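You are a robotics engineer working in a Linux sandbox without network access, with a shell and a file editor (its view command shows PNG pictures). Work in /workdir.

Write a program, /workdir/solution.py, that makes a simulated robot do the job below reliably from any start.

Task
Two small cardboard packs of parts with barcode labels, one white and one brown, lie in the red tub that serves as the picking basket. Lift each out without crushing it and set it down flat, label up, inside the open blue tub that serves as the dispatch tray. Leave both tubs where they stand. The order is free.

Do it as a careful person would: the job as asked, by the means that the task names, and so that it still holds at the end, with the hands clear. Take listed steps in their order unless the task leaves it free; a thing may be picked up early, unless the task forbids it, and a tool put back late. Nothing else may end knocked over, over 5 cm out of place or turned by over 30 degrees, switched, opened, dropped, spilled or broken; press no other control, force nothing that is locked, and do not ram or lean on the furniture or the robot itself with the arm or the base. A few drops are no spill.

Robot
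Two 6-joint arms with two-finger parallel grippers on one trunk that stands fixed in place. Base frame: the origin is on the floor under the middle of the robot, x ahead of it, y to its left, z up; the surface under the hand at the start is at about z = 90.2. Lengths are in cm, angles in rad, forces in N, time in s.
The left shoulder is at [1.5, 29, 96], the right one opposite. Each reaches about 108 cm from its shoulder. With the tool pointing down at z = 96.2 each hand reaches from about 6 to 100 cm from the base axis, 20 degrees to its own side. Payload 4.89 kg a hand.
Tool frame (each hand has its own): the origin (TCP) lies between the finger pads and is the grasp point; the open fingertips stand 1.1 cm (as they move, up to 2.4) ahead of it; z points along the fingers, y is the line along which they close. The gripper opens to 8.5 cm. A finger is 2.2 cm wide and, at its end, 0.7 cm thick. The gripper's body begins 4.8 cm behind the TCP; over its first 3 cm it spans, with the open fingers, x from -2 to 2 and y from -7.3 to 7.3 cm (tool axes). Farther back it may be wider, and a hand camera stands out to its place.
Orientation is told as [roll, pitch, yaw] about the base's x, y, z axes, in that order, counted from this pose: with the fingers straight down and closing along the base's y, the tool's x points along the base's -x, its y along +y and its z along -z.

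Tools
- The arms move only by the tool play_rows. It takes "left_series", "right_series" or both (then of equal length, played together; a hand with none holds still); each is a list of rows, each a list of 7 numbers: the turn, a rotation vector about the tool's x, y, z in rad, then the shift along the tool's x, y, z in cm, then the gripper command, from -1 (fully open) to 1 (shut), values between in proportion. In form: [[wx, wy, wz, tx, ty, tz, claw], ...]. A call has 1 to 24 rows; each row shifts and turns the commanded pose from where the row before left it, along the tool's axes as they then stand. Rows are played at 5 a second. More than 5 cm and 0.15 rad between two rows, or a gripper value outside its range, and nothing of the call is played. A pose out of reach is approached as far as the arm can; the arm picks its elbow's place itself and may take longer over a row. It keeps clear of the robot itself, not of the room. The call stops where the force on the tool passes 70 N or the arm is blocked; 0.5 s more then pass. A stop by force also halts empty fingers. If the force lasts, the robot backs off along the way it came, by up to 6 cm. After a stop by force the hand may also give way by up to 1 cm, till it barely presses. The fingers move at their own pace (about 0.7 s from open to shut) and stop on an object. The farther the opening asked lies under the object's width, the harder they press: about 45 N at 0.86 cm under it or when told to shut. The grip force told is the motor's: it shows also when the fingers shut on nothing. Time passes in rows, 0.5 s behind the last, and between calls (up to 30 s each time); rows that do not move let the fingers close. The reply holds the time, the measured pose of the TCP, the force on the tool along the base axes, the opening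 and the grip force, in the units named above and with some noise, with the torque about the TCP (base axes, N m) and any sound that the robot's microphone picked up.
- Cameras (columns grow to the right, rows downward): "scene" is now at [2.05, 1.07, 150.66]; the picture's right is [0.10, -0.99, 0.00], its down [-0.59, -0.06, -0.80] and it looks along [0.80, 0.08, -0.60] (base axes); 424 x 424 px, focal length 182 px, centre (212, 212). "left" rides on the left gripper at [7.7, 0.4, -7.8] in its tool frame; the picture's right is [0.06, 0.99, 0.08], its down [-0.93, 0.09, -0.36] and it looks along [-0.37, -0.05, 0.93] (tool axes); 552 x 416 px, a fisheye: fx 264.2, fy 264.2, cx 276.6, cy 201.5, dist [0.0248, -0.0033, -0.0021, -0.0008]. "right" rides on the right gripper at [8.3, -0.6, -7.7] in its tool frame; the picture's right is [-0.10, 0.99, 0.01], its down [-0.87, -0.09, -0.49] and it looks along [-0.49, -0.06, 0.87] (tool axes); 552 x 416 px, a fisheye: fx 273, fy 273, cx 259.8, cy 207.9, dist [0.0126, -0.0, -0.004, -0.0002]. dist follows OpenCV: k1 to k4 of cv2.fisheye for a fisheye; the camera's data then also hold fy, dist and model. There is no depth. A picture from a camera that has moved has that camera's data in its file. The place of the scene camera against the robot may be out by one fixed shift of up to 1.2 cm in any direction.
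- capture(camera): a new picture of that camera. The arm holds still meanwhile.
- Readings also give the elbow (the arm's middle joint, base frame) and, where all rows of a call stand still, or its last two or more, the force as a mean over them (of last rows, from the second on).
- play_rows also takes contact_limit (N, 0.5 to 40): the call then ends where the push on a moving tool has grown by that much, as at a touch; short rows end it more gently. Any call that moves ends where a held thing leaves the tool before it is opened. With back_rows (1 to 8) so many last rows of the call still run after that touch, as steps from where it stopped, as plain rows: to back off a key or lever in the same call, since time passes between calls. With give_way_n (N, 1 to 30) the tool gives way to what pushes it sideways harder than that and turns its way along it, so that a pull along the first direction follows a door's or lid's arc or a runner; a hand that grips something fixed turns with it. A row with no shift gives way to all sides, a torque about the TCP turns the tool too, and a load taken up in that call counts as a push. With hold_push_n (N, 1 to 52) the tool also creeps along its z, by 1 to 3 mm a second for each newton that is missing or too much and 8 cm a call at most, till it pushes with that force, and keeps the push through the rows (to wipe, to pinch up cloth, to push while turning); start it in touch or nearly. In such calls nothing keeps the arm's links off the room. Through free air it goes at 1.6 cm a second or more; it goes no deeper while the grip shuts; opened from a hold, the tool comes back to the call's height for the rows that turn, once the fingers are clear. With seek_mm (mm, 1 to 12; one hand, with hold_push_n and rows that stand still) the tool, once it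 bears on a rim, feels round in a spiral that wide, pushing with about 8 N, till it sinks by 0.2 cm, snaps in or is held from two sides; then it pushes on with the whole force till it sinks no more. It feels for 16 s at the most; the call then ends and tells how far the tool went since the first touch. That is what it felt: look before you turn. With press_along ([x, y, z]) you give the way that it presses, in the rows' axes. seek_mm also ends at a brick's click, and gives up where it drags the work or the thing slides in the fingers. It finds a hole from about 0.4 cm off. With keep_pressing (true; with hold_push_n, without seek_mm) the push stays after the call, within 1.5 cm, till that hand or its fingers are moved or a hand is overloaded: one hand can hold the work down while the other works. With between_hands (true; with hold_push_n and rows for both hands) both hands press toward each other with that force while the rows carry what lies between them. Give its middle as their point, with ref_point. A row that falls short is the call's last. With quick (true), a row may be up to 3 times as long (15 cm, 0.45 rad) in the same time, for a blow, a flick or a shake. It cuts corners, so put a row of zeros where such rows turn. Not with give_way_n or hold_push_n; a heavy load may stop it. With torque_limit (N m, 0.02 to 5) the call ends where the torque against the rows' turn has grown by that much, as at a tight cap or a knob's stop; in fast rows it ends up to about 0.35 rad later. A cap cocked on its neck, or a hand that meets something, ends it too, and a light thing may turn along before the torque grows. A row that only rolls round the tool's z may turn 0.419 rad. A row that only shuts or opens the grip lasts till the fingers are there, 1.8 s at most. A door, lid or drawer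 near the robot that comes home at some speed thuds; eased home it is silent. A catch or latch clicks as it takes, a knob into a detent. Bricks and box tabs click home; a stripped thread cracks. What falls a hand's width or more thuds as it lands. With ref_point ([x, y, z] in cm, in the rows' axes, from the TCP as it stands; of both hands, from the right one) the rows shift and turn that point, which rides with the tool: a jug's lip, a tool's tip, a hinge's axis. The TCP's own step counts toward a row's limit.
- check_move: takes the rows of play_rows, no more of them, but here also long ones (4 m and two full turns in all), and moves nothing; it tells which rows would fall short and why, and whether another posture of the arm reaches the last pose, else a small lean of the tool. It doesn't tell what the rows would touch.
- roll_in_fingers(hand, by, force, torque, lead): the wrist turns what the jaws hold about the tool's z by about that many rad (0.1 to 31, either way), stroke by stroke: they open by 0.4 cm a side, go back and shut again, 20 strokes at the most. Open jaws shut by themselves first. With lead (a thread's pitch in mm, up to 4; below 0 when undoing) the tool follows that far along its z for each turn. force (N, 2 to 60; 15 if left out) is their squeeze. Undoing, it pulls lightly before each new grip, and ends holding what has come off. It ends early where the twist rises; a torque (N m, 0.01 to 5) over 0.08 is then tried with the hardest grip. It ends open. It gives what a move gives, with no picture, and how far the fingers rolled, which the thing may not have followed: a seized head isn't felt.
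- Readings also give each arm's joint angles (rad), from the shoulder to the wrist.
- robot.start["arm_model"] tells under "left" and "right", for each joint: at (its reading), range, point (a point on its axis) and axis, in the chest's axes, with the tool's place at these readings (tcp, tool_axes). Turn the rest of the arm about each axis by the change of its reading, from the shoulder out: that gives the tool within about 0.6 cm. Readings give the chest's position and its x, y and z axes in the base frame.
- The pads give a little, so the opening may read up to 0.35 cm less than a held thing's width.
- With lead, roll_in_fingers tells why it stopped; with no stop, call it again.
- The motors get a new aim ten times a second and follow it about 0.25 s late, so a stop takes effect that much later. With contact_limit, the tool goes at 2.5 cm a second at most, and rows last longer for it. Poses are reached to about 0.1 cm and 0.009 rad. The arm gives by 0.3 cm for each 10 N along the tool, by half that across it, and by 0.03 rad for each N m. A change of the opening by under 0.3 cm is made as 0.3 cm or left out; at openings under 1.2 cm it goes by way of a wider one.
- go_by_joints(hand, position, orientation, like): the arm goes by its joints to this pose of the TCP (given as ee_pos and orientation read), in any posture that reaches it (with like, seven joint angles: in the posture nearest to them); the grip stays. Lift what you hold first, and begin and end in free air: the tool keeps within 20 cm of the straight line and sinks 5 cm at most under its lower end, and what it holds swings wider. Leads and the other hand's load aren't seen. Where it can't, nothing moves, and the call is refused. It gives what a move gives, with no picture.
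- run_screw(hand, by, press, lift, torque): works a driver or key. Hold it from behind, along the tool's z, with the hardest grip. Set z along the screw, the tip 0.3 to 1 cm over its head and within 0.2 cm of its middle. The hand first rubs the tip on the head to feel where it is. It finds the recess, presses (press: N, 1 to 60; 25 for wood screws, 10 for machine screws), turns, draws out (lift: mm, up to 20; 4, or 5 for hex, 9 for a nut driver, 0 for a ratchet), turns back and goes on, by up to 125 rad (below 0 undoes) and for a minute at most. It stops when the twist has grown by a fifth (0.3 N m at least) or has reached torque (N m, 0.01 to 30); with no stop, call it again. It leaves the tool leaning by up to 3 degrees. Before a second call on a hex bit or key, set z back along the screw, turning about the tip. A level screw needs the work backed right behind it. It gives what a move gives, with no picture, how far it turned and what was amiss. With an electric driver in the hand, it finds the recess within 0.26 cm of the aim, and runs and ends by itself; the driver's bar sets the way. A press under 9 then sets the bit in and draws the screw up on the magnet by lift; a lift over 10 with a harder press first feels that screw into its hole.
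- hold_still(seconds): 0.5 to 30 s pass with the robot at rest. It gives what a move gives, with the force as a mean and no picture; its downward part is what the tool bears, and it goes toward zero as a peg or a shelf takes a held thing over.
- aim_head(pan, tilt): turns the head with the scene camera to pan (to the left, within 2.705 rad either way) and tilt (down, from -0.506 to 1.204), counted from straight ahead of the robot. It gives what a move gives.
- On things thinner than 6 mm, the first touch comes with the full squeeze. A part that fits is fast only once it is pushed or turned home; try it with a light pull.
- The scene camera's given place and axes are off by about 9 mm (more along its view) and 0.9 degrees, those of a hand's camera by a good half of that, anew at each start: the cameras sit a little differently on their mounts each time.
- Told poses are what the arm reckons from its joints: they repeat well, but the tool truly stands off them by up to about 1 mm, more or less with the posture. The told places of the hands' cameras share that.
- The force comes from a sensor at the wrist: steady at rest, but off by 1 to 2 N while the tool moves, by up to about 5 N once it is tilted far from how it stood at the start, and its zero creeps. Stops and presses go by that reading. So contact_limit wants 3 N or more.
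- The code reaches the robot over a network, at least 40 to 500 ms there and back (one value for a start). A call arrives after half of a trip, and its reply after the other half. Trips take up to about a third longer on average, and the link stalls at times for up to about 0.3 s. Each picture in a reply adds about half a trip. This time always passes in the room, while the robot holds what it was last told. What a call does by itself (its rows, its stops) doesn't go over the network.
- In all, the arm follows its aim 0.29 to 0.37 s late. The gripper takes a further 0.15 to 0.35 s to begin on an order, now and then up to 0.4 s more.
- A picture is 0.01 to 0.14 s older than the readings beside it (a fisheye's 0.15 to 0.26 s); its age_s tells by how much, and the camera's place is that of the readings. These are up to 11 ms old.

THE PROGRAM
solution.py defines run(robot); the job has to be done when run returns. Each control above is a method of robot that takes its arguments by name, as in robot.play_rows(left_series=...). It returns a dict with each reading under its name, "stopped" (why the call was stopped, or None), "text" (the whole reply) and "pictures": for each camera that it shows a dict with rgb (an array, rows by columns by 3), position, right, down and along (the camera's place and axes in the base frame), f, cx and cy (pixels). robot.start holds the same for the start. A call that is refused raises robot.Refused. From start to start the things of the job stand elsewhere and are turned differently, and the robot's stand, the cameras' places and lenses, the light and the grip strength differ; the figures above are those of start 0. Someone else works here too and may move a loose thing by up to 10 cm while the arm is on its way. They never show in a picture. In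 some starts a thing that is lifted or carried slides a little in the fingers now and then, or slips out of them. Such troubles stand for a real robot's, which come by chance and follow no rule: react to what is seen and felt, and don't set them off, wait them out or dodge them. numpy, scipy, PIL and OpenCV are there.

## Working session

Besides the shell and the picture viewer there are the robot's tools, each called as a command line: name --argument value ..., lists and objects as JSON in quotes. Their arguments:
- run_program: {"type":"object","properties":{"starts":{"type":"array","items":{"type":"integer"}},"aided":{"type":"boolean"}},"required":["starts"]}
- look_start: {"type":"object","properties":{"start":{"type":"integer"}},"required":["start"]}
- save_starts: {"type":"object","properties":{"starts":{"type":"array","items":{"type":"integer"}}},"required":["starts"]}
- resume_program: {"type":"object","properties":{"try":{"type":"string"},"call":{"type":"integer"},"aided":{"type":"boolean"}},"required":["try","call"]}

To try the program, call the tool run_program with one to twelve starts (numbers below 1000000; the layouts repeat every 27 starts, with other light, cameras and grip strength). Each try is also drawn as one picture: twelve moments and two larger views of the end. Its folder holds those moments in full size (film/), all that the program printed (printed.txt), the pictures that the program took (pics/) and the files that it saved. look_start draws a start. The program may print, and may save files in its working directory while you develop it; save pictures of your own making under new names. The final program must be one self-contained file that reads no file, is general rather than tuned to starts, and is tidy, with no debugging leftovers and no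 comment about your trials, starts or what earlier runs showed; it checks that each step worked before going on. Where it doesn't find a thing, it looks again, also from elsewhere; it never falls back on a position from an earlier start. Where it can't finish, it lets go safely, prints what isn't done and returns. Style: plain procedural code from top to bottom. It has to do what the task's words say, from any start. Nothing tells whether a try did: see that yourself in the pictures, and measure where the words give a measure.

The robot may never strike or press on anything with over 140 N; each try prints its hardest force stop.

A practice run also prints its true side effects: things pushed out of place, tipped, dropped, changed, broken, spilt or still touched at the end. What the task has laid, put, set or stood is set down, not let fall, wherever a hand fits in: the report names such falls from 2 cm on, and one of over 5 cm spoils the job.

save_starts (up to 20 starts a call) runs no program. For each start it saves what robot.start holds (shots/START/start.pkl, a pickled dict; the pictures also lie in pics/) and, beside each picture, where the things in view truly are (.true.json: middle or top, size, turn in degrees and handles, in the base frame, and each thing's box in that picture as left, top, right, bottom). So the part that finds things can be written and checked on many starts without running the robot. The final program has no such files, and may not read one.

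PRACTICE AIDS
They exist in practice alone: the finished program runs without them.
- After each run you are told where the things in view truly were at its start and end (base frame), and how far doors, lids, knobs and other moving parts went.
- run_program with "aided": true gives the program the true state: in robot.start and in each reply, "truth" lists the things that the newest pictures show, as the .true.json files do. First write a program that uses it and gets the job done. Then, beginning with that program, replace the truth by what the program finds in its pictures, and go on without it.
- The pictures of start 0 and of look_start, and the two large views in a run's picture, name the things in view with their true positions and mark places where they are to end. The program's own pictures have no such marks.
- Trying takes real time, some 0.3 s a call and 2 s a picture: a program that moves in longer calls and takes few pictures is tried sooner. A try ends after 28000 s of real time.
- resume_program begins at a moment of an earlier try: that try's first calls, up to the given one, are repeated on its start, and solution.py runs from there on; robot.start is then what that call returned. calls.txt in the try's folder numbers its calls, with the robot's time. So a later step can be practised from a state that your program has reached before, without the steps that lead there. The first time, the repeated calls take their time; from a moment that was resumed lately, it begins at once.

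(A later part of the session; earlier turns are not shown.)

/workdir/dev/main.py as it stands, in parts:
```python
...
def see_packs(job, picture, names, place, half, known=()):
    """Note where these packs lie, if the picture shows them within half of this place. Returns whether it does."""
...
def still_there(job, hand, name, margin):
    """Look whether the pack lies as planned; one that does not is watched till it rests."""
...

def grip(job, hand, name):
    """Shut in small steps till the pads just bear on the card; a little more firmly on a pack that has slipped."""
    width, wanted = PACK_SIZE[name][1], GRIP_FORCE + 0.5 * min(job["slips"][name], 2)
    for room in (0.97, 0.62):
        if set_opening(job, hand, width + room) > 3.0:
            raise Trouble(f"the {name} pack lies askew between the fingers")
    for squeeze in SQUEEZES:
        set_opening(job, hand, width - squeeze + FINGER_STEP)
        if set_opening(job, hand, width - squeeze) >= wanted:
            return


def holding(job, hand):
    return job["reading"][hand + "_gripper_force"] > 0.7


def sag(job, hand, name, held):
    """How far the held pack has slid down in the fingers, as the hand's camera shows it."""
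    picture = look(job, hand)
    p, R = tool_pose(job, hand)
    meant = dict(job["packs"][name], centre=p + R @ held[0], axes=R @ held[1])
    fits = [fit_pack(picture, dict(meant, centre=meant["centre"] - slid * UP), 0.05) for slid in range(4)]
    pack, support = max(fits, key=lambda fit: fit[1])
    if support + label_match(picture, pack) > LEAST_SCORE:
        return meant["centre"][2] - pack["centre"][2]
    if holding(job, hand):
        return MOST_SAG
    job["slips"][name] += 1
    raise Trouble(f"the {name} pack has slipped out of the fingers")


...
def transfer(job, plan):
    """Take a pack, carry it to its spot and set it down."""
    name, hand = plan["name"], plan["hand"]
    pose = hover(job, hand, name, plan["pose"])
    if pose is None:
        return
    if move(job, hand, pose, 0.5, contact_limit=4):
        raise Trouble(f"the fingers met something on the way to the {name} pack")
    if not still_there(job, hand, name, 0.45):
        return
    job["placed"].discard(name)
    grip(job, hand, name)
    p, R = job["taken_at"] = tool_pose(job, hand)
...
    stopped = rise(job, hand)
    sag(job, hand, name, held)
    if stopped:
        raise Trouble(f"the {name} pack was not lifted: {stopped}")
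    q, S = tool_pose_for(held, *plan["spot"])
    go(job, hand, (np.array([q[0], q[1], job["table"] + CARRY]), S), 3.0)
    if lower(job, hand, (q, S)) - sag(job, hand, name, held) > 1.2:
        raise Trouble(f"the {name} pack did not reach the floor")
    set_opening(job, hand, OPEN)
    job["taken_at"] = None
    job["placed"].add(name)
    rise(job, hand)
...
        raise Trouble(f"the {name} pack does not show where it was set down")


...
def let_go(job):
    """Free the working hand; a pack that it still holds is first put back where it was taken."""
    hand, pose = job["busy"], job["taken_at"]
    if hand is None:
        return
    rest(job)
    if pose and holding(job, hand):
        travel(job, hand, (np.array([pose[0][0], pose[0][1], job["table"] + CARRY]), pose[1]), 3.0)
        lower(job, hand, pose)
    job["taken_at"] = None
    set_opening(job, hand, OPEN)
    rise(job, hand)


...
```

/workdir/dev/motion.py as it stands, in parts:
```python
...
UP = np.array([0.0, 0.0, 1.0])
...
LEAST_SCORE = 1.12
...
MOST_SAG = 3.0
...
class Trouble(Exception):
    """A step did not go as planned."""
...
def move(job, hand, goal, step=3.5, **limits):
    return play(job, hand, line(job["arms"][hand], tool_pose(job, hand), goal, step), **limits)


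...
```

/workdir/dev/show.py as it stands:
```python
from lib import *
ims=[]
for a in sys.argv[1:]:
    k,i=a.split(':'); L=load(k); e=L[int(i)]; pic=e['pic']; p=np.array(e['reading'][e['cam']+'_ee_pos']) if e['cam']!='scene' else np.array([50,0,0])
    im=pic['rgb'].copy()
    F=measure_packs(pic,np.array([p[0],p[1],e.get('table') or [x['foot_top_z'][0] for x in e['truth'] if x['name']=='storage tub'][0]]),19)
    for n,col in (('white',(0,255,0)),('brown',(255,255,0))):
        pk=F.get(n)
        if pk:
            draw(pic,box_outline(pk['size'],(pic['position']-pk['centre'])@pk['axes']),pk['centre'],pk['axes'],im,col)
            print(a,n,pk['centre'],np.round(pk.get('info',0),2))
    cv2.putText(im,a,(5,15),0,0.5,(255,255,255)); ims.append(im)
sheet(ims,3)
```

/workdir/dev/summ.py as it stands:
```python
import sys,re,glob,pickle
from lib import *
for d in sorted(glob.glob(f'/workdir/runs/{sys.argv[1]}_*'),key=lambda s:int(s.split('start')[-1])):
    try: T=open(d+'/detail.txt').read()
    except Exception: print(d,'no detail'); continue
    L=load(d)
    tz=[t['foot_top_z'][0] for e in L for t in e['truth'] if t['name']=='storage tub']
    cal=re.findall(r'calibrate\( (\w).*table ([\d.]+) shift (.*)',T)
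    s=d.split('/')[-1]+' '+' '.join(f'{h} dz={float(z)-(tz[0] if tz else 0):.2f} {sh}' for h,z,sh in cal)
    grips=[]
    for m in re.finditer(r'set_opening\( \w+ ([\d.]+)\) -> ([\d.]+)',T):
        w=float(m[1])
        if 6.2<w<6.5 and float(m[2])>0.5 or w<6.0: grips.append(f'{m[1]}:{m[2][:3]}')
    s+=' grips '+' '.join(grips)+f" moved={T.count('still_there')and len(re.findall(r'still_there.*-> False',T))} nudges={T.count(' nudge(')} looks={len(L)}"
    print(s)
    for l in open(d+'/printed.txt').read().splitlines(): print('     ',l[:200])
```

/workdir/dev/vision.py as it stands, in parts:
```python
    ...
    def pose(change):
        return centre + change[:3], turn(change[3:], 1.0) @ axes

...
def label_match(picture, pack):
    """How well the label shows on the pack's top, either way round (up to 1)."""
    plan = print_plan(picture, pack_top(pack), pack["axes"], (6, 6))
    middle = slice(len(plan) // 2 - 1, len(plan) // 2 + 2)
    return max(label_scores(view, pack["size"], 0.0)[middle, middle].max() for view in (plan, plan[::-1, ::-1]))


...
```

run_program --starts '[57,39,40,81,82,83,84,85,86,60,61,62]' --aided true

```text
start 57: the program ran to its end; ended at 188 s after 94 calls; force stops 0; side effects: none; picture: runs/023_start57/film.png
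truly, at the start (base frame, cm): o-rings box middle [51.3, -4.9, 92.0], turned 100.0 degrees; tub blue top [42.3, 65.5, 89.5], turned 156.0 degrees; cup hooks box middle [49.2, 6.9, 91.8], turned 100.0 degrees; storage tub middle [50.2, 1.5, 96.3], turned 100.0 degrees; storage tub middle [41.8, 65.7, 96.3], turned 156.0 degrees
truly, at the end (base frame, cm): o-rings box middle [47.9, 63.1, 92.0], turned 156.0 degrees; tub blue top [42.3, 65.5, 89.5], turned 156.0 degrees; cup hooks box middle [37.1, 68.0, 91.8], turned 156.0 degrees; storage tub middle [41.8, 65.7, 96.3], turned 156.0 degrees; kraft paper roll middle [63.5, -49.2, 101.2], turned 122.0 degrees
offsets {'white': [6.1, 0.0], 'brown': [-6.0, -0.0]} tub [50.26, 0.95, 1.74]

start 39: the program ran to its end; ended at 213 s after 122 calls; force stops 0; side effects: none; picture: runs/023_start39/film.png
truly, at the start (base frame, cm): o-rings box middle [47.7, 25.0, 91.9], turned -78.0 degrees; tub blue top [57.1, -18.6, 89.4], turned 105.0 degrees; cup hooks box middle [50.3, 13.3, 91.7], turned -78.0 degrees; storage tub middle [57.0, -18.1, 96.2], turned 105.0 degrees; storage tub middle [49.1, 18.7, 96.2], turned -78.0 degrees
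truly, at the end (base frame, cm): o-rings box middle [59.2, -25.2, 91.9], turned 105.0 degrees; tub blue top [57.1, -18.6, 89.4], turned 105.0 degrees; cup hooks box middle [55.8, -12.8, 91.7], turned 105.0 degrees; storage tub middle [57.0, -18.1, 96.2], turned 105.0 degrees
offsets {'white': [6.0, 0.0], 'brown': [-6.0, 0.0]} tub [49.06, 18.97, -1.36]
Trouble: the brown pack is not where it was
offsets {'brown': [-6.0, 0.0]} tub [49.06, 19.02, -1.36]

start 40: the program ran to its end; ended at 187 s after 99 calls; force stops 0; side effects: none; picture: runs/023_start40/film.png
truly, at the start (base frame, cm): o-rings box middle [55.5, -2.5, 92.1], turned 95.0 degrees; tub blue top [51.1, 51.9, 89.6], turned 4.0 degrees; cup hooks box middle [54.4, 9.5, 91.8], turned 95.0 degrees; storage tub middle [54.9, 4.0, 96.3], turned 95.0 degrees; storage tub middle [51.6, 52.0, 96.3], turned 4.0 degrees
truly, at the end (base frame, cm): o-rings box middle [45.2, 51.7, 92.1], turned 3.0 degrees; tub blue top [51.1, 51.9, 89.6], turned 4.0 degrees; cup hooks box middle [56.8, 52.4, 91.8], turned 4.0 degrees; storage tub middle [51.6, 52.0, 96.3], turned 4.0 degrees; kraft paper roll middle [51.6, -59.3, 101.3], turned 35.0 degrees
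offsets {'white': [6.0, 0.0], 'brown': [-6.0, 0.0]} tub [55.02, 3.5, 1.65]

start 81: the program ran to its end; ended at 177 s after 94 calls; force stops 0; side effects: none; picture: runs/023_start81/film.png
truly, at the start (base frame, cm): o-rings box middle [56.0, -28.0, 93.0], turned 81.0 degrees; tub blue top [66.1, 22.9, 90.5], turned -28.0 degrees; cup hooks box middle [57.8, -16.1, 92.7], turned 81.0 degrees; storage tub middle [57.0, -21.6, 97.2], turned 81.0 degrees; storage tub middle [66.6, 22.6, 97.2], turned -28.0 degrees
truly, at the end (base frame, cm): o-rings box middle [61.2, 25.7, 93.0], turned -28.0 degrees; tub blue top [66.1, 22.9, 90.5], turned -28.0 degrees; cup hooks box middle [71.2, 20.3, 92.7], turned -28.0 degrees; storage tub middle [66.6, 22.6, 97.2], turned -28.0 degrees; kraft paper roll middle [52.4, -73.6, 102.2], turned 116.0 degrees
offsets {'white': [6.0, 0.1], 'brown': [-5.9, 0.1]} tub [56.93, -22.13, 1.42]

start 82: the program ran to its end; ended at 190 s after 99 calls; force stops 0; side effects: none; picture: runs/023_start82/film.png
truly, at the start (base frame, cm): o-rings box middle [64.8, 42.1, 93.0], turned 112.0 degrees; tub blue top [52.5, -6.5, 90.5], turned 105.0 degrees; cup hooks box middle [60.4, 53.3, 92.7], turned 112.0 degrees; storage tub middle [52.3, -6.0, 97.2], turned 105.0 degrees; storage tub middle [62.4, 48.1, 97.2], turned 112.0 degrees
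truly, at the end (base frame, cm): o-rings box middle [54.1, -12.4, 93.0], turned 105.0 degrees; tub blue top [52.5, -6.5, 90.5], turned 105.0 degrees; cup hooks box middle [51.0, -0.7, 92.7], turned 105.0 degrees; storage tub middle [52.3, -6.0, 97.2], turned 105.0 degrees; kraft paper roll middle [56.2, -64.0, 102.2], turned 94.0 degrees
offsets {'white': [6.0, 0.1], 'brown': [-5.9, 0.0]} tub [62.65, 47.59, 1.95]

start 83: the program ran to its end; ended at 188 s after 101 calls; force stops 0; side effects: none; picture: runs/023_start83/film.png
truly, at the start (base frame, cm): o-rings box middle [64.7, -10.6, 92.4], turned 106.0 degrees; tub blue top [50.0, 37.5, 89.9], turned 77.0 degrees; cup hooks box middle [61.4, 1.0, 92.1], turned 106.0 degrees; storage tub middle [50.1, 37.9, 96.6], turned 77.0 degrees; storage tub middle [62.9, -4.3, 96.6], turned 106.0 degrees; twine offcut middle [79.9, 58.1, 89.8]; kraft paper roll middle [70.2, -62.0, 101.6], turned 78.0 degrees
truly, at the end (base frame, cm): o-rings box middle [48.8, 31.6, 92.4], turned 77.0 degrees; tub blue top [50.0, 37.5, 89.9], turned 77.0 degrees; cup hooks box middle [51.4, 43.1, 92.1], turned 77.0 degrees; storage tub middle [50.1, 37.9, 96.6], turned 77.0 degrees; kraft paper roll middle [70.2, -62.0, 101.6], turned 78.0 degrees
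offsets {'white': [5.9, -0.0], 'brown': [-6.0, 0.0]} tub [62.98, -4.67, 1.85]

start 84: the program ran to its end; ended at 187 s after 94 calls; force stops 0; side effects: none; picture: runs/023_start84/film.png
truly, at the start (base frame, cm): o-rings box middle [51.3, -4.9, 92.0], turned 100.0 degrees; tub blue top [42.3, 65.5, 89.5], turned 156.0 degrees; cup hooks box middle [49.2, 6.9, 91.8], turned 100.0 degrees; storage tub middle [50.2, 1.5, 96.3], turned 100.0 degrees; storage tub middle [41.8, 65.7, 96.3], turned 156.0 degrees
truly, at the end (base frame, cm): o-rings box middle [47.7, 63.2, 92.0], turned 156.0 degrees; tub blue top [42.3, 65.5, 89.5], turned 156.0 degrees; cup hooks box middle [37.2, 67.8, 91.8], turned 156.0 degrees; storage tub middle [41.8, 65.7, 96.3], turned 156.0 degrees; kraft paper roll middle [63.5, -49.2, 101.2], turned 122.0 degrees
offsets {'white': [6.2, 0.1], 'brown': [-5.9, 0.1]} tub [50.32, 0.91, 1.75]

start 85: the program ran to its end; ended at 234 s after 104 calls; force stops 0; side effects: none; picture: runs/023_start85/film.png
truly, at the start (base frame, cm): o-rings box middle [61.0, -22.9, 93.1], turned 104.0 degrees; tub blue top [53.2, 42.8, 90.6], turned 124.0 degrees; cup hooks box middle [58.2, -11.2, 92.9], turned 104.0 degrees; storage tub middle [59.5, -16.5, 97.4], turned 104.0 degrees; storage tub middle [52.9, 43.2, 97.4], turned 124.0 degrees
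truly, at the end (base frame, cm): o-rings box middle [49.9, 48.0, 93.1], turned -56.0 degrees; tub blue top [53.2, 42.8, 90.6], turned 124.0 degrees; cup hooks box middle [56.6, 37.9, 92.9], turned -56.0 degrees; storage tub middle [52.9, 43.2, 97.4], turned 124.0 degrees; kraft paper roll middle [66.8, -66.8, 102.3], turned 128.0 degrees
offsets {'white': [6.0, 0.0], 'brown': [-5.9, 0.0]} tub [59.69, -17.09, 1.81]

start 86: the program ran to its end; ended at 237 s after 118 calls; force stops 0; side effects: none; picture: runs/023_start86/film.png
truly, at the start (base frame, cm): o-rings box middle [56.1, -2.8, 93.4], turned 85.0 degrees; tub blue top [66.9, 59.7, 90.9], turned -16.0 degrees; cup hooks box middle [57.2, 9.1, 93.1], turned 85.0 degrees; storage tub middle [56.7, 3.6, 97.6], turned 85.0 degrees; storage tub middle [67.4, 59.6, 97.6], turned -16.0 degrees
truly, at the end (base frame, cm): o-rings box middle [72.4, 58.1, 93.4], turned 163.0 degrees; tub blue top [66.9, 59.7, 90.9], turned -16.0 degrees; cup hooks box middle [61.4, 61.3, 93.1], turned 163.0 degrees; storage tub middle [67.4, 59.6, 97.6], turned -16.0 degrees; kraft paper roll middle [70.9, -50.4, 102.6], turned 79.0 degrees
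offsets {'white': [6.0, 0.0], 'brown': [-5.9, 0.0]} tub [56.48, 3.07, 1.49]
nudged white 2.7 [ 0.2  -0.02 -0.98] [-0.34  0.03 -0.94] depth 1.7 
      94.5 move( left ([59.31, 7.83, 94.0],[0.2, -0.02, -0.98]) 0.25) -> None | [59.27, 7.85, 93.85] F=[0.5, 0.2, 0.9] T=[-0.05, 0.08, 0.03] w=8.53 g=0.1  None | [55.78, 8.26
offsets {'white': [4.9, 0.8], 'brown': [-6.0, 0.0]} tub [56.48, 3.06, 1.48]

start 60: the program ran to its end; ended at 182 s after 96 calls; force stops 0; side effects: none; picture: runs/023_start60/film.png
truly, at the start (base frame, cm): o-rings box middle [47.6, -31.6, 92.3], turned 78.0 degrees; tub blue top [48.2, 8.7, 89.8], turned 21.0 degrees; cup hooks box middle [50.0, -19.9, 92.1], turned 78.0 degrees; storage tub middle [48.7, 8.9, 96.6], turned 21.0 degrees; storage tub middle [48.9, -25.3, 96.6], turned 78.0 degrees; kraft paper roll middle [52.7, -78.6, 101.5], turned 131.0 degrees
truly, at the end (base frame, cm): o-rings box middle [42.2, 6.6, 92.3], turned 20.0 degrees; tub blue top [48.2, 8.7, 89.8], turned 21.0 degrees; cup hooks box middle [53.9, 11.1, 92.1], turned 20.0 degrees; storage tub middle [48.7, 8.9, 96.6], turned 21.0 degrees; storage tub middle [48.9, -25.3, 96.6], turned 78.0 degrees
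offsets {'white': [5.9, -0.1], 'brown': [-5.9, 0.0]} tub [48.98, -25.64, 1.38]

start 61: the program ran to its end; ended at 226 s after 123 calls; force stops 0; side effects: none; picture: runs/023_start61/film.png
truly, at the start (base frame, cm): o-rings box middle [58.6, -21.0, 93.7], turned 78.0 degrees; tub blue top [48.9, 41.3, 91.2], turned -43.0 degrees; cup hooks box middle [61.0, -9.2, 93.4], turned 78.0 degrees; storage tub middle [49.3, 41.0, 97.9], turned -43.0 degrees; storage tub middle [59.9, -14.6, 97.9], turned 78.0 degrees
truly, at the end (base frame, cm): o-rings box middle [45.0, 45.2, 93.7], turned -43.0 degrees; tub blue top [48.9, 41.3, 91.2], turned -43.0 degrees; cup hooks box middle [53.2, 37.4, 93.4], turned -43.0 degrees; storage tub middle [49.3, 41.0, 97.9], turned -43.0 degrees
offsets {'white': [6.0, -0.0], 'brown': [-6.0, 0.0]} tub [59.78, -15.17, 1.36]
nudged white 2.9 [-0.19  0.04 -0.98] [ 0.34 -0.07 -0.94] depth 1.7 
      82.1 move( left ([58.62, -8.31, 94.47],[-0.19, 0.04, -0.98]) 0.25) -> Non [58.67, -8.33, 94.38] F=[0.6, -0.2, 0.3] T=[-0.01, 0.07, 0.02] w=8.53 g=0.1  None | [61.97, -9.0
offsets {'white': [6.3, -0.5], 'brown': [-6.0, 0.0]} tub [59.8, -15.17, 1.36]

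start 62: the program ran to its end; ended at 193 s after 97 calls; force stops 0; side effects: none; picture: runs/023_start62/film.png
truly, at the start (base frame, cm): o-rings box middle [53.8, 43.7, 92.8], turned -33.0 degrees; tub blue top [60.8, -25.2, 90.3], turned -79.0 degrees; cup hooks box middle [63.9, 37.2, 92.5], turned -33.0 degrees; storage tub middle [60.9, -25.7, 97.0], turned -79.0 degrees; storage tub middle [59.3, 40.2, 97.0], turned -33.0 degrees
truly, at the end (base frame, cm): o-rings box middle [62.2, -31.1, 92.8], turned 102.0 degrees; tub blue top [60.8, -25.2, 90.3], turned -79.0 degrees; cup hooks box middle [59.8, -19.6, 92.5], turned 101.0 degrees; storage tub middle [60.9, -25.7, 97.0], turned -79.0 degrees
offsets {'white': [6.1, 0.1], 'brown': [-6.0, -0.0]} tub [58.94, 40.43, -0.56]
```

```bash
cd /workdir/dev; python3 summ.py 023 | grep -v "^      "; grep -n "raised" -B8 ../runs/023_start39/detail.txt | head -24 | cut -c1-250; OMP_NUM_THREADS=1 python3 show.py $(grep "raised" -B3 ../runs/023_start39/detail.txt | grep -o "#[0-9]*" | head -1 | tr -d '#' | awk '{print "023_start39:"$1-2, "023_start39:"$1-1, "023_start39:"$1}')
```

```text
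023_start39 r dz=0.14 [-0.08, 0.31, 0.53] grips 6.42:1.0 6.41:2.6 5.92:1.8 5.91:1.7 5.90:2.2 moved=0 nudges=0 looks=28
023_start40 l dz=0.08 [-0.1, 0.37, 0.54] grips 6.42:2.6 5.92:1.8 5.91:1.3 5.90:3.2 moved=0 nudges=0 looks=23
023_start57 l dz=0.10 [0.6, 0.81, 0.52] grips 6.42:3.5 5.92:3.2 moved=0 nudges=0 looks=23
023_start60 r dz=0.01 [0.18, 0.51, -0.16] grips 6.42:3.8 5.92:3.5 moved=0 nudges=0 looks=23
023_start61 l dz=0.24 [-0.25, -0.12, 0.57] grips 6.42:2.8 5.92:1.1 5.91:1.9 5.90:2.0 moved=1 nudges=1 looks=30
023_start62 l dz=-0.11 [0.3, -0.35, 0.26] grips 6.42:2.8 5.92:2.6 moved=0 nudges=0 looks=23
023_start81 l dz=-0.02 [0.06, 0.12, -0.35] grips 6.42:3.4 5.92:2.7 moved=0 nudges=0 looks=23
023_start82 l dz=-0.01 [0.42, 0.15, -0.59] grips 6.42:2.0 5.92:1.3 5.91:1.9 5.90:2.0 moved=0 nudges=0 looks=23
023_start83 l dz=-0.08 [0.43, 0.04, -0.54] grips 6.42:2.4 5.92:1.3 5.91:1.1 5.90:0.2 5.89:2.1 moved=0 nudges=0 looks=23
023_start84 l dz=0.03 [-0.44, 0.28, -0.31] grips 6.42:4.2 5.92:3.5 moved=0 nudges=0 looks=23
023_start85 l dz=-0.13 [-0.36, 0.15, -0.72] grips 5.92:2.8 6.42:2.6 moved=1 nudges=0 looks=26
023_start86 l dz=0.06 [-0.05, 0.25, 0.96] grips 5.92:3.4 6.42:4.6 moved=1 nudges=1 looks=30
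77- 124.2 look( right) -> pic #17 brown[47.7, 25.0, 91.9]/-78.0/0 white[55.8, -12.8, 91.7]/105.0/0 tub[49.1, 18.7, 96.2]/-78.0/0 tub[57.0, -18.1, 96.2]/105.0/0
78- 124.2 measure_packs(pic [47.72, 24.94, 89.24] 15.00 [brown@[47.72, 24.94, 92.04] yaw -78.1 up [0.0, 0.0, 1.0]]) -> {..} brown@[47.56, 24.83, 91.93] yaw -78.3 up [-0.0, -0.0, 1.0] s=1.66
79- 124.2 still_there( right brown 0.45) -> True 
80- 126.2 move( right ([47.58, 24.75, 97.84],[0.0, 0.0, -1.0]) 0.30) -> None | [47.58, 24.74, 97.9] F=[0.2, 0.8, 0.5] T=[-0.12, 0.05, 0.0] w=8.47 g=0.2
81- 126.2 hover( right brown ([47.84, 24.8, 92.54],[0.0, 0.0, -1.0])) -> ([47.58, 24.75, 92.54],[0.0, 0.0, -1.0]) 
82- 129.1 move( right ([47.58, 24.75, 92.54],[0.0, 0.0, -1.0]) 0.50) -> None | [47.6, 24.72, 92.48] F=[0.3, 0.0, 0.3] T=[-0.01, 0.04, 0.0] w=8.47 g=0.1
83- 130.2 look( right) -> pic #18 brown[47.7, 25.0, 91.9]/-78.0/0 white[55.8, -12.8, 91.7]/105.0/0 tub[49.1, 18.7, 96.2]/-78.0/0 tub[57.0, -18.1, 96.2]/105.0/0
84- 130.2 measure_packs(pic [47.58, 24.75, 89.24] 15.00 [brown@[47.58, 24.75, 92.04] yaw -78.3 up [0.0, 0.0, 1.0]]) -> {..} 
85:   still_there raised the brown pack is not where it was
86:   transfer raised the brown pack is not where it was
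023_start39:16 brown [47.71 24.97 91.93] 0
023_start39:17 brown [47.56 24.83 91.93] 0
```

View /workdir/pics/m.png

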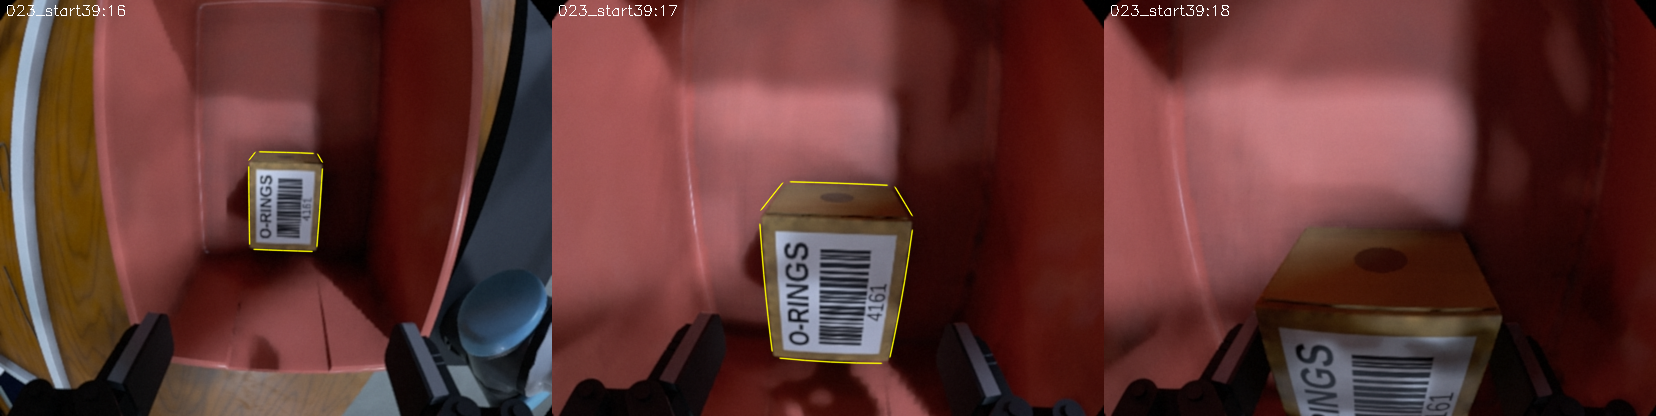

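```bash
cd /workdir/dev; grep -h -B2 " sag(" ../runs/02[23]_*/detail.txt | grep -o "g=[0-9.]*$\|sag(.*" | sed 's/ (\[.*->/ ->/' | paste - - | sort | awk '{printf "%s %s %s | ", $1,$4,$6} NR%6==0{print ""}'; echo; grep " sag(" ../runs/023_start39/detail.txt | cut -c1-150; grep -h " lower(" ../runs/02[23]_*/detail.txt | awk '{printf "%s ", $NF}'; grep -h -B1 " lower(" ../runs/02[23]_*/detail.txt | grep -o "F=[^]]*" | awk '{printf "%s ", $NF}'
```

```text
g=1.2 white -0.03 | g=1.2 white 0.09 | g=1.3 white -0.22 | g=1.5 white 0.02 | g=1.7 white -0.09 | g=1.8 white -0.02 | 
g=2.0 white 0.09 | g=2.0 white 0.15 | g=2.2 white -0.09 | g=2.3 white -0.01 | g=2.4 white 0.04 | g=2.5 white -0.05 | 
g=2.5 white 0.02 | g=2.6 white -0.08 | g=2.9 white 0.18 | g=3.0 white -0.05 | g=3.1 brown -0.03 | g=3.1 brown 0.16 | 
g=3.1 white -0.02 | g=3.4 white -0.07 | g=3.7 white 0.01 | g=4.1 white -0.08 | g=5.0 white 0.11 | sag( -> sag( | 
sag( -> sag( | sag( -> sag( | sag( -> g=3.9 | sag( -> sag( | sag( -> sag( | sag( -> g=2.4 | 
sag( -> sag( | sag( -> sag( | sag( -> sag( | sag( -> sag( | sag( -> sag( | sag( -> sag( | 
sag( -> sag( | sag( -> sag( | sag( -> sag( | sag( -> sag( | sag( -> sag( | sag( -> sag( | 
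sag( -> sag( | sag( -> g=3.9 | sag( -> g=2.3 | sag( -> g=2.6 | sag( -> g=1.4 | sag( -> g=2.3 | 
sag( -> g=2.5 | sag( -> g=2.5 | sag( -> g=2.2 | sag( -> g=2.3 | sag( -> g=3.7 | sag( -> g=2.3 | 
sag( -> g=3.5 | sag( -> g=3.2 | sag( -> sag( | sag( -> g=2.8 | sag( -> g=2.5 | sag( -> g=3.7 | 
sag( -> g=1.7 | sag( -> g=1.3 | sag( -> sag( | sag( -> sag( | sag( -> sag( | sag( -> sag( | 
sag( -> g=2.3 | sag( -> g=2.1 | sag( -> g=3.6 | 
  88.1 sag( right white ([0.17, 0.0, 0.67],[0.0, 0.0, -1.0])) -> 0.15 
 108.2 sag( right white ([0.17, 0.0, 0.67],[0.0, 0.0, -1.0])) -> 0.02 
 179.5 sag( right brown ([0.43, 0.0, 0.42],[-0.17, 0.0, -0.99])) -> 0.22 
 201.0 sag( right brown ([0.43, 0.0, 0.42],[-0.17, 0.0, -0.99])) -> 3.00 
0.04 -0.07 -0.32 -0.10 -0.06 -0.02 -0.04 -0.12 -0.07 -0.08 -0.10 -0.06 -0.06 -0.03 -0.07 -0.05 -0.15 -0.10 -0.10 -0.06 -0.12 -0.04 -0.11 -0.07 -0.08 -0.09 0.00 -0.08 -0.03 0.01 -0.13 -0.12 -0.08 -0.06 -0.11 -0.06 -0.06 -0.06 -0.10 -0.02 -0.08 -0.07 -0.04 -0.06 -0.06 -0.04 0.6 -0.9 -1.4 -0.1 -0.1 0.2 -0.9 -0.9 0.3 0.4 -1.0 0.3 -0.1 -0.9 -1.5 -0.1 -2.1 -0.8 -1.6 0.0 0.1 0.5 -1.4 -0.4 -1.7 -0.5 -0.1 0.0 -0.3 0.1 0.2 0.1 -0.3 0.1 -1.4 -0.4 -0.9 -0.9 -0.7 1.0 -1.2 -0.6 -0.9 -1.8 0.3 0.5 
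```

```bash
cd /workdir/dev && python3 - <<'E'
s=open('main.py').read()
s=s.replace('''def holding(job, hand):
    return job["reading"][hand + "_gripper_force"] > 0.7


''','')
s=s.replace('''    if support + label_match(picture, pack) > LEAST_SCORE:
        return meant["centre"][2] - pack["centre"][2]
    if holding(job, hand):
        return MOST_SAG
''','''    if support > 0.8 or support + label_match(picture, pack) > LEAST_SCORE:
        return meant["centre"][2] - pack["centre"][2]
    if see_packs(job, picture, [name], p, 20.0):
        job["taken_at"] = None
    elif job["reading"][hand + "_gripper_force"] > 0.7:
        return MOST_SAG
''')
s=s.replace("    if pose and holding(job, hand):","    if pose:").replace("a pack that it still holds is first","a pack that it may still hold is first")
s=s.replace('''    if move(job, hand, pose, 0.5, contact_limit=4):
        raise Trouble(f"the fingers met something on the way to the {name} pack")
    if not still_there(job, hand, name, 0.45):
        return
''','''    reach_down(job, hand, (pose[0] + 2.0 * UP, pose[1]))
    if not still_there(job, hand, name, 0.45):
        return
    reach_down(job, hand, pose)
''').replace('''def grip(job''','''def reach_down(job, hand, pose):
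    if move(job, hand, pose, 0.5, contact_limit=4):
        raise Trouble(f"the {hand} hand met something on its way down")


def grip(job''')
open('main.py','w').write(s)
E
cat main.py; awk 'length>120{print FILENAME": "FNR": "length}' motion.py vision.py main.py
```

```text
def rest(job):
    job["reading"] = job["robot"].hold_still(seconds=0.5)


def look(job, camera):
    """A picture taken at rest, with the camera's place corrected as far as it is known."""
    rest(job)
    picture = dict(job["robot"].capture(camera=camera)["pictures"][camera])
    if camera in HANDS:
        p, R = tool_pose(job, camera)
        picture["position"] = picture["position"] + R @ job["shift"].get(camera, np.zeros(3))
        job["cameras"][camera] = R.T @ (picture["position"] - p)
    return picture


def go(job, hand, goal, step=4.0):
    """Travel through free air; any stop is trouble."""
    stopped = travel(job, hand, goal, step)
    if stopped:
        raise Trouble(f"the {hand} hand was stopped on its way: {stopped}")


def use(job, hand):
    """Give this hand the room over the table: the other one waits at its own side."""
    if job["busy"] != hand:
        other, side = ("right", -1) if hand == "left" else ("left", 1)
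        go(job, other, (np.array([35.0, 56.0 * side, job["table"] + 36]), turn(UP, 0.3 * side) @ TOOL_DOWN))
    job["busy"] = hand


def nearest_hand(job, places):
    return min(HANDS, key=lambda hand: max(np.hypot(*(p[:2] - job["arms"][hand]["base"][:2])) for p in places))


def floor_under(job, point):
    return job["table"] + (TUB_BASE if tub_holding(job, point) else 0.0)


def see_packs(job, picture, names, place, half, known=()):
    """Note where these packs lie, if the picture shows them within half of this place. Returns whether it does."""
    seen = measure_packs(picture, np.array([place[0], place[1], job["table"]]), half, known)
    for pack in (seen[name] for name in names if name in seen):
        sight = pack_top(pack) - picture["position"]
        raised = pack["centre"][2] - floor_under(job, pack["centre"]) - pack["size"][2] / 2
        pack["flat"] = raised < 2.0
        if pack["flat"]:
            pack["centre"] = pack["centre"] - sight * raised / sight[2]
        pack["axes"] = turn(UP, np.arctan2(pack["axes"][1, 0], pack["axes"][0, 0]))
        job["packs"][pack["name"]] = pack
    return all(name in seen for name in names)


def look_down(job, hand, place, yaw, height):
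    """A picture from over this place, or from short of it, with the line of this yaw running across it."""
    use(job, hand)
    away = place[:2] - job["arms"][hand]["base"][:2]
    heading, short = np.arctan2(away[1], away[0]), max(0.0, place[0] - FREE_AHEAD)
    R = turn(UP, heading + (yaw - heading) % np.pi - np.pi / 2) @ TOOL_DOWN
    R = turn([0, -1, 0], short / height) @ R
    go(job, hand, (np.array([place[0] - short, place[1], job["table"] + height]) + R[:, 0], R))
    return look(job, hand)


def look_into(job, hand, name, guess):
    """Measure a tub from above, and the packs in it. Returns whether the tub was found there."""
    for height, skew in ((31.0, 0.0), (36.0, 0.5), (36.0, -0.5)):
        picture = look_down(job, hand, guess, guess[3] + skew, height)
        tub = measure_tub(picture, name, np.array([guess[0], guess[1], job["table"], guess[3]]))
        if tub is not None:
            job["tubs"][name] = tub
            see_packs(job, picture, PACK_SIZE, tub, 19.0)
            return True
    job["tubs"].pop(name, None)
    return False


def find_tubs(job):
    """Find both tubs from high up, then measure each from close by."""
    for x, left, right, pan in ((42.0, 38.0, -22.0, 0.2), (52.0, 58.0, -2.0, 0.5), (52.0, 15.0, -42.0, -0.3)):
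        for hand, y in sorted((("left", left), ("right", right)), key=lambda goal: goal[0] != job["busy"]):
            go(job, hand, (np.array([x, y, job["table"] + 40]), TOOL_DOWN))
        job["busy"] = None
        job["robot"].aim_head(pan=pan, tilt=0.8)
        pictures = [look(job, camera) for camera in ("scene", *HANDS)]
        guesses = {name: search_tub(pictures, name, job["table"]) for name in TUBS if name not in job["tubs"]}
        hand = nearest_hand(job, [*job["tubs"].values(), *(places[0] for places in guesses.values())])
        for name, places in guesses.items():
            for guess in places:
                if look_into(job, hand, name, guess):
                    break
        if len(job["tubs"]) == 2:
            job.setdefault("red_home", job["tubs"]["red"][:2])
            return
    raise Trouble("the tubs were not both found")


def look_round(job):
    """Measure the tubs and packs afresh; a pack that does not show is sought from other sides and between the tubs."""
    job["packs"].clear()
    for name in TUBS:
        if not look_into(job, job["busy"], name, job["tubs"][name]):
            raise Trouble(f"the {name} tub is not where it was")
    blue, red = (job["tubs"][name] for name in TUBS)
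    for share, skew in ((0.0, 0.9), (1.0, 0.9), (0.4, 0.0), (0.7, 0.0), (0.0, -0.9), (1.0, -0.9)):
        missing = [name for name in PACK_SIZE if name not in job["packs"]]
        if missing:
            place = red + share * (blue - red)
            see_packs(job, look_down(job, job["busy"], place, place[3] + skew, 27.0), missing, place, 26.0)


def calibrate(job, hand, pack):
    """Find the true place of the hand's camera, and the table's height, from three views round a pack."""
    arm, rows, values = job["arms"][hand], [], []
    top = pack_top(pack)
    ahead, down = arm_posture(arm, top, -UP)[0], axes_in_reach(arm, top + 17 * UP, -UP, 0.0)[:, 2]
    use(job, hand)
    for twist, lean in ((-1.5, 0.0), (1.5, 0.0), (2.9, 0.45)):
        z = turn(np.cross(ahead, UP), lean) @ down
        p = top - max(17.5, -15.5 / z[2]) * z
        go(job, hand, (p, axes_in_reach(arm, p, z, twist)))
        picture = look(job, hand)
        seen = measure_packs(picture, top - UP * LABEL_HEIGHT, 9.0, [pack]).get(pack["name"])
        if seen is None:
            raise Trouble(f"the {pack['name']} pack was not seen from all sides")
        sight = unit(seen["centre"] - picture["position"])
        weight = (np.eye(3) - 0.8 * np.outer(sight, sight)) / 0.08
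        rows.append(weight @ np.hstack([np.eye(3), -tool_pose(job, hand)[1]]))
        values.append(weight @ seen["centre"])
    rows, values = np.vstack([*rows, np.eye(6)[3:] / 0.7]), np.concatenate([*values, np.zeros(3)])
    solution = np.linalg.lstsq(rows, values, rcond=None)[0]
    if np.linalg.norm(rows @ solution - values) > 6.5:
        raise Trouble(f"the views of the {pack['name']} pack do not agree")
    if not job["shift"]:
        job["table"] += solution[2] - pack["size"][2] / 2 - floor_under(job, solution[:3])
    job["shift"][hand] = solution[3:]


def pending(job):
    """The names of the packs that have not been set down flat in the blue tub."""
    done = [name for name, pack in job["packs"].items()
            if name in job["placed"] and pack["flat"] and tub_holding(job, pack["centre"]) == "blue"]
    return [name for name in PACK_SIZE if name not in done]


def others_of(job, name):
    return [pack for pack in job["packs"].values() if pack["name"] != name]


def plan_move(job, names):
    """The next move: of the pack and the end of the blue tub that leave the cheapest whole job."""
    moves = {}
    for name in names:
        pack, others = job["packs"][name], others_of(job, name)
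        grasps = grasp_options(job, pack, others)
        for end in (1, -1):
            moves[name, end] = best_move(job, pack, grasps, list(tray_spots(job, pack["size"], end)), others)

    def whole_cost(key):
        later = [moves[name, -key[1]] for name in names if name != key[0]]
        return 1.1 * moves[key]["cost"] + sum(min(other["cost"], 15) if other else 15 for other in later)

    key = min((key for key in moves if moves[key]), key=whole_cost, default=None)
    return key and moves[key]


def choose(job):
    """What to do next and its plan: a pack with too little room for the fingers is first drawn off the wall."""
    lying = [job["packs"][name] for name in pending(job) if name in job["packs"]]
    if not lying:
        raise Trouble("no pack that is still to be moved is in sight")
    plan = plan_move(job, [pack["name"] for pack in lying])
    tub_stays = np.linalg.norm(job["tubs"]["red"][:2] - job["red_home"]) < 2.5
    for pack in lying:
        tight = not plan or all(grasp["cost"] > 6 for grasp in grasp_options(job, pack, []))
        if tight and tub_stays and job["nudges"][pack["name"]] < 4:
            push = plan_nudge(job, pack, others_of(job, pack["name"]))
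            if push:
                return nudge, push
    if not plan:
        raise Trouble("the fingers do not fit round a pack")
    return transfer, plan


def still_there(job, hand, name, margin):
    """Look whether the pack lies as planned; one that does not is watched till it rests."""
    before = job["packs"][name]
    for attempt in range(6):
        if not see_packs(job, look(job, hand), [name], before["centre"], 15.0, [before]):
            raise Trouble(f"the {name} pack is not where it was")
        pack = job["packs"][name]
        along, aside, _ = np.abs((pack["centre"] - before["centre"]) @ before["axes"])
        if along < 2 * margin and aside < margin and abs(pack["axes"][:, 0] @ before["axes"][:, 1]) < 0.06:
            return attempt == 0
        before = pack
    raise Trouble(f"the {name} pack does not come to rest")


def rise(job, hand, step=2.0):
    """Straight up to the carrying height, gently at first. Returns why the arm stopped early, or None."""
    p, R = tool_pose(job, hand)
    way = max(0.0, job["table"] + CARRY - p[2])
    return move(job, hand, (p + min(way, 1.5) * UP, R), 0.5) or move(job, hand, (p + way * UP, R), step)


def hover(job, hand, name, pose):
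    """Bring the open fingers to just over the pack. Returns the pose set right by sight, or None if the pack moved."""
    p, R = pose
    use(job, hand)
    for above, margin in ((job["table"] + CARRY - p[2], 0.7), (5.5, 0.45)):
        before = job["packs"][name]["centre"]
        go(job, hand, (p + above * UP, R), 3.0)
        if not still_there(job, hand, name, margin):
            return None
        p = p + job["packs"][name]["centre"] - before
    move(job, hand, (p + 5.3 * UP, R), 0.3)
    return p, R


def nudge(job, plan):
    """Draw a pack away from the wall with one finger."""
    hand = plan["hand"]
    pose = hover(job, hand, plan["name"], plan["pose"])
    if pose is None:
        return
    job["nudges"][plan["name"]] += 1
    for _ in range(2):
        if tool_pose(job, hand)[0][2] > pose[0][2] + plan["depth"] + 0.4:
            move(job, hand, pose, 0.25, contact_limit=4)
    end = tool_pose(job, hand)[0] + plan["end"][0] - plan["pose"][0], plan["end"][1]
    move(job, hand, end, 0.2, contact_limit=8, torque_limit=0.9)
    rise(job, hand)
    job["stale"] = True


def reach_down(job, hand, pose):
    if move(job, hand, pose, 0.5, contact_limit=4):
        raise Trouble(f"the {hand} hand met something on its way down")


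def grip(job, hand, name):
    """Shut in small steps till the pads just bear on the card; a little more firmly on a pack that has slipped."""
    width, wanted = PACK_SIZE[name][1], GRIP_FORCE + 0.5 * min(job["slips"][name], 2)
    for room in (0.97, 0.62):
        if set_opening(job, hand, width + room) > 3.0:
            raise Trouble(f"the {name} pack lies askew between the fingers")
    for squeeze in SQUEEZES:
        set_opening(job, hand, width - squeeze + FINGER_STEP)
        if set_opening(job, hand, width - squeeze) >= wanted:
            return


def sag(job, hand, name, held):
    """How far the held pack has slid down in the fingers, as the hand's camera shows it."""
    picture = look(job, hand)
    p, R = tool_pose(job, hand)
    meant = dict(job["packs"][name], centre=p + R @ held[0], axes=R @ held[1])
    fits = [fit_pack(picture, dict(meant, centre=meant["centre"] - slid * UP), 0.05) for slid in range(4)]
    pack, support = max(fits, key=lambda fit: fit[1])
    if support > 0.8 or support + label_match(picture, pack) > LEAST_SCORE:
        return meant["centre"][2] - pack["centre"][2]
    if see_packs(job, picture, [name], p, 20.0):
        job["taken_at"] = None
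    elif job["reading"][hand + "_gripper_force"] > 0.7:
        return MOST_SAG
    job["slips"][name] += 1
    raise Trouble(f"the {name} pack has slipped out of the fingers")


def lower(job, hand, pose):
    """Lower the held pack to this pose of the tool, or till it bears on something. Returns the way that is left."""
    p, R = pose
    move(job, hand, (p + 4.0 * UP, R), 0.5, contact_limit=4)
    for _ in range(2):
        if tool_pose(job, hand)[0][2] > p[2] + 0.5:
            move(job, hand, (p - 0.4 * UP, R), 0.25, contact_limit=3)
    return tool_pose(job, hand)[0][2] - p[2]


def transfer(job, plan):
    """Take a pack, carry it to its spot and set it down."""
    name, hand = plan["name"], plan["hand"]
    pose = hover(job, hand, name, plan["pose"])
    if pose is None:
        return
    reach_down(job, hand, (pose[0] + 2.0 * UP, pose[1]))
    if not still_there(job, hand, name, 0.45):
        return
    reach_down(job, hand, pose)
    job["placed"].discard(name)
    grip(job, hand, name)
    p, R = job["taken_at"] = tool_pose(job, hand)
    held = R.T @ (job["packs"][name]["centre"] - p) * [1, 0, 1], plan["held"][1]
    stopped = rise(job, hand)
    sag(job, hand, name, held)
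    if stopped:
        raise Trouble(f"the {name} pack was not lifted: {stopped}")
    q, S = tool_pose_for(held, *plan["spot"])
    go(job, hand, (np.array([q[0], q[1], job["table"] + CARRY]), S), 3.0)
    if lower(job, hand, (q, S)) - sag(job, hand, name, held) > 1.2:
        raise Trouble(f"the {name} pack did not reach the floor")
    set_opening(job, hand, OPEN)
    job["taken_at"] = None
    job["placed"].add(name)
    rise(job, hand)
    if not see_packs(job, look(job, hand), [name], plan["spot"][0], 10.0):
        raise Trouble(f"the {name} pack does not show where it was set down")


def next_step(job):
    """Do what comes next. Returns True once both packs are seen to lie as asked."""
    if len(job["tubs"]) < 2:
        find_tubs(job)
    if job["stale"] or len(job["packs"]) < 2:
        look_round(job)
        job["stale"] = False
    if not pending(job):
        job["packs"].clear()
        look_into(job, job["busy"], "blue", job["tubs"]["blue"])
        return not pending(job)
    action, plan = choose(job)
    if plan["hand"] in job["shift"]:
        job["failed"].append(plan["pose"])
        action(job, plan)
        job["failed"].pop()
    else:
        sharpest = "brown" if "brown" in pending(job) and "brown" in job["packs"] else plan["name"]
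        calibrate(job, plan["hand"], job["packs"][sharpest])
        job["stale"] = True
    return False


def let_go(job):
    """Free the working hand; a pack that it may still hold is first put back where it was taken."""
    hand, pose = job["busy"], job["taken_at"]
    if hand is None:
        return
    rest(job)
    if pose:
        travel(job, hand, (np.array([pose[0][0], pose[0][1], job["table"] + CARRY]), pose[1]), 3.0)
        lower(job, hand, pose)
    job["taken_at"] = None
    set_opening(job, hand, OPEN)
    rise(job, hand)


def run(robot):
    start = robot.start
    job = {"robot": robot, "reading": start, "table": TABLE, "tubs": {}, "packs": {}, "placed": set(), "stale": False,
           "arms": {}, "cameras": {}, "shift": {}, "opening": dict.fromkeys(HANDS, OPEN), "busy": None,
           "taken_at": None, "failed": [],
           "slips": dict.fromkeys(PACK_SIZE, 0), "nudges": dict.fromkeys(PACK_SIZE, 0)}
    for hand in HANDS:
        job["arms"][hand] = arm_dimensions(start["arm_model"][hand], np.array(start["chest position"]))
    troubles = 0
    for _ in range(30):
        try:
            if next_step(job):
                break
        except (Trouble, robot.Refused) as trouble:
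            print("Trouble:", trouble)
            let_go(job)
            job["stale"] = True
            troubles += 1
            if troubles == 6:
                break
    for name in pending(job):
        print(f"Not done: the {name} pack has not been set down label up in the blue tub.")
motion.py: 344: 122
```

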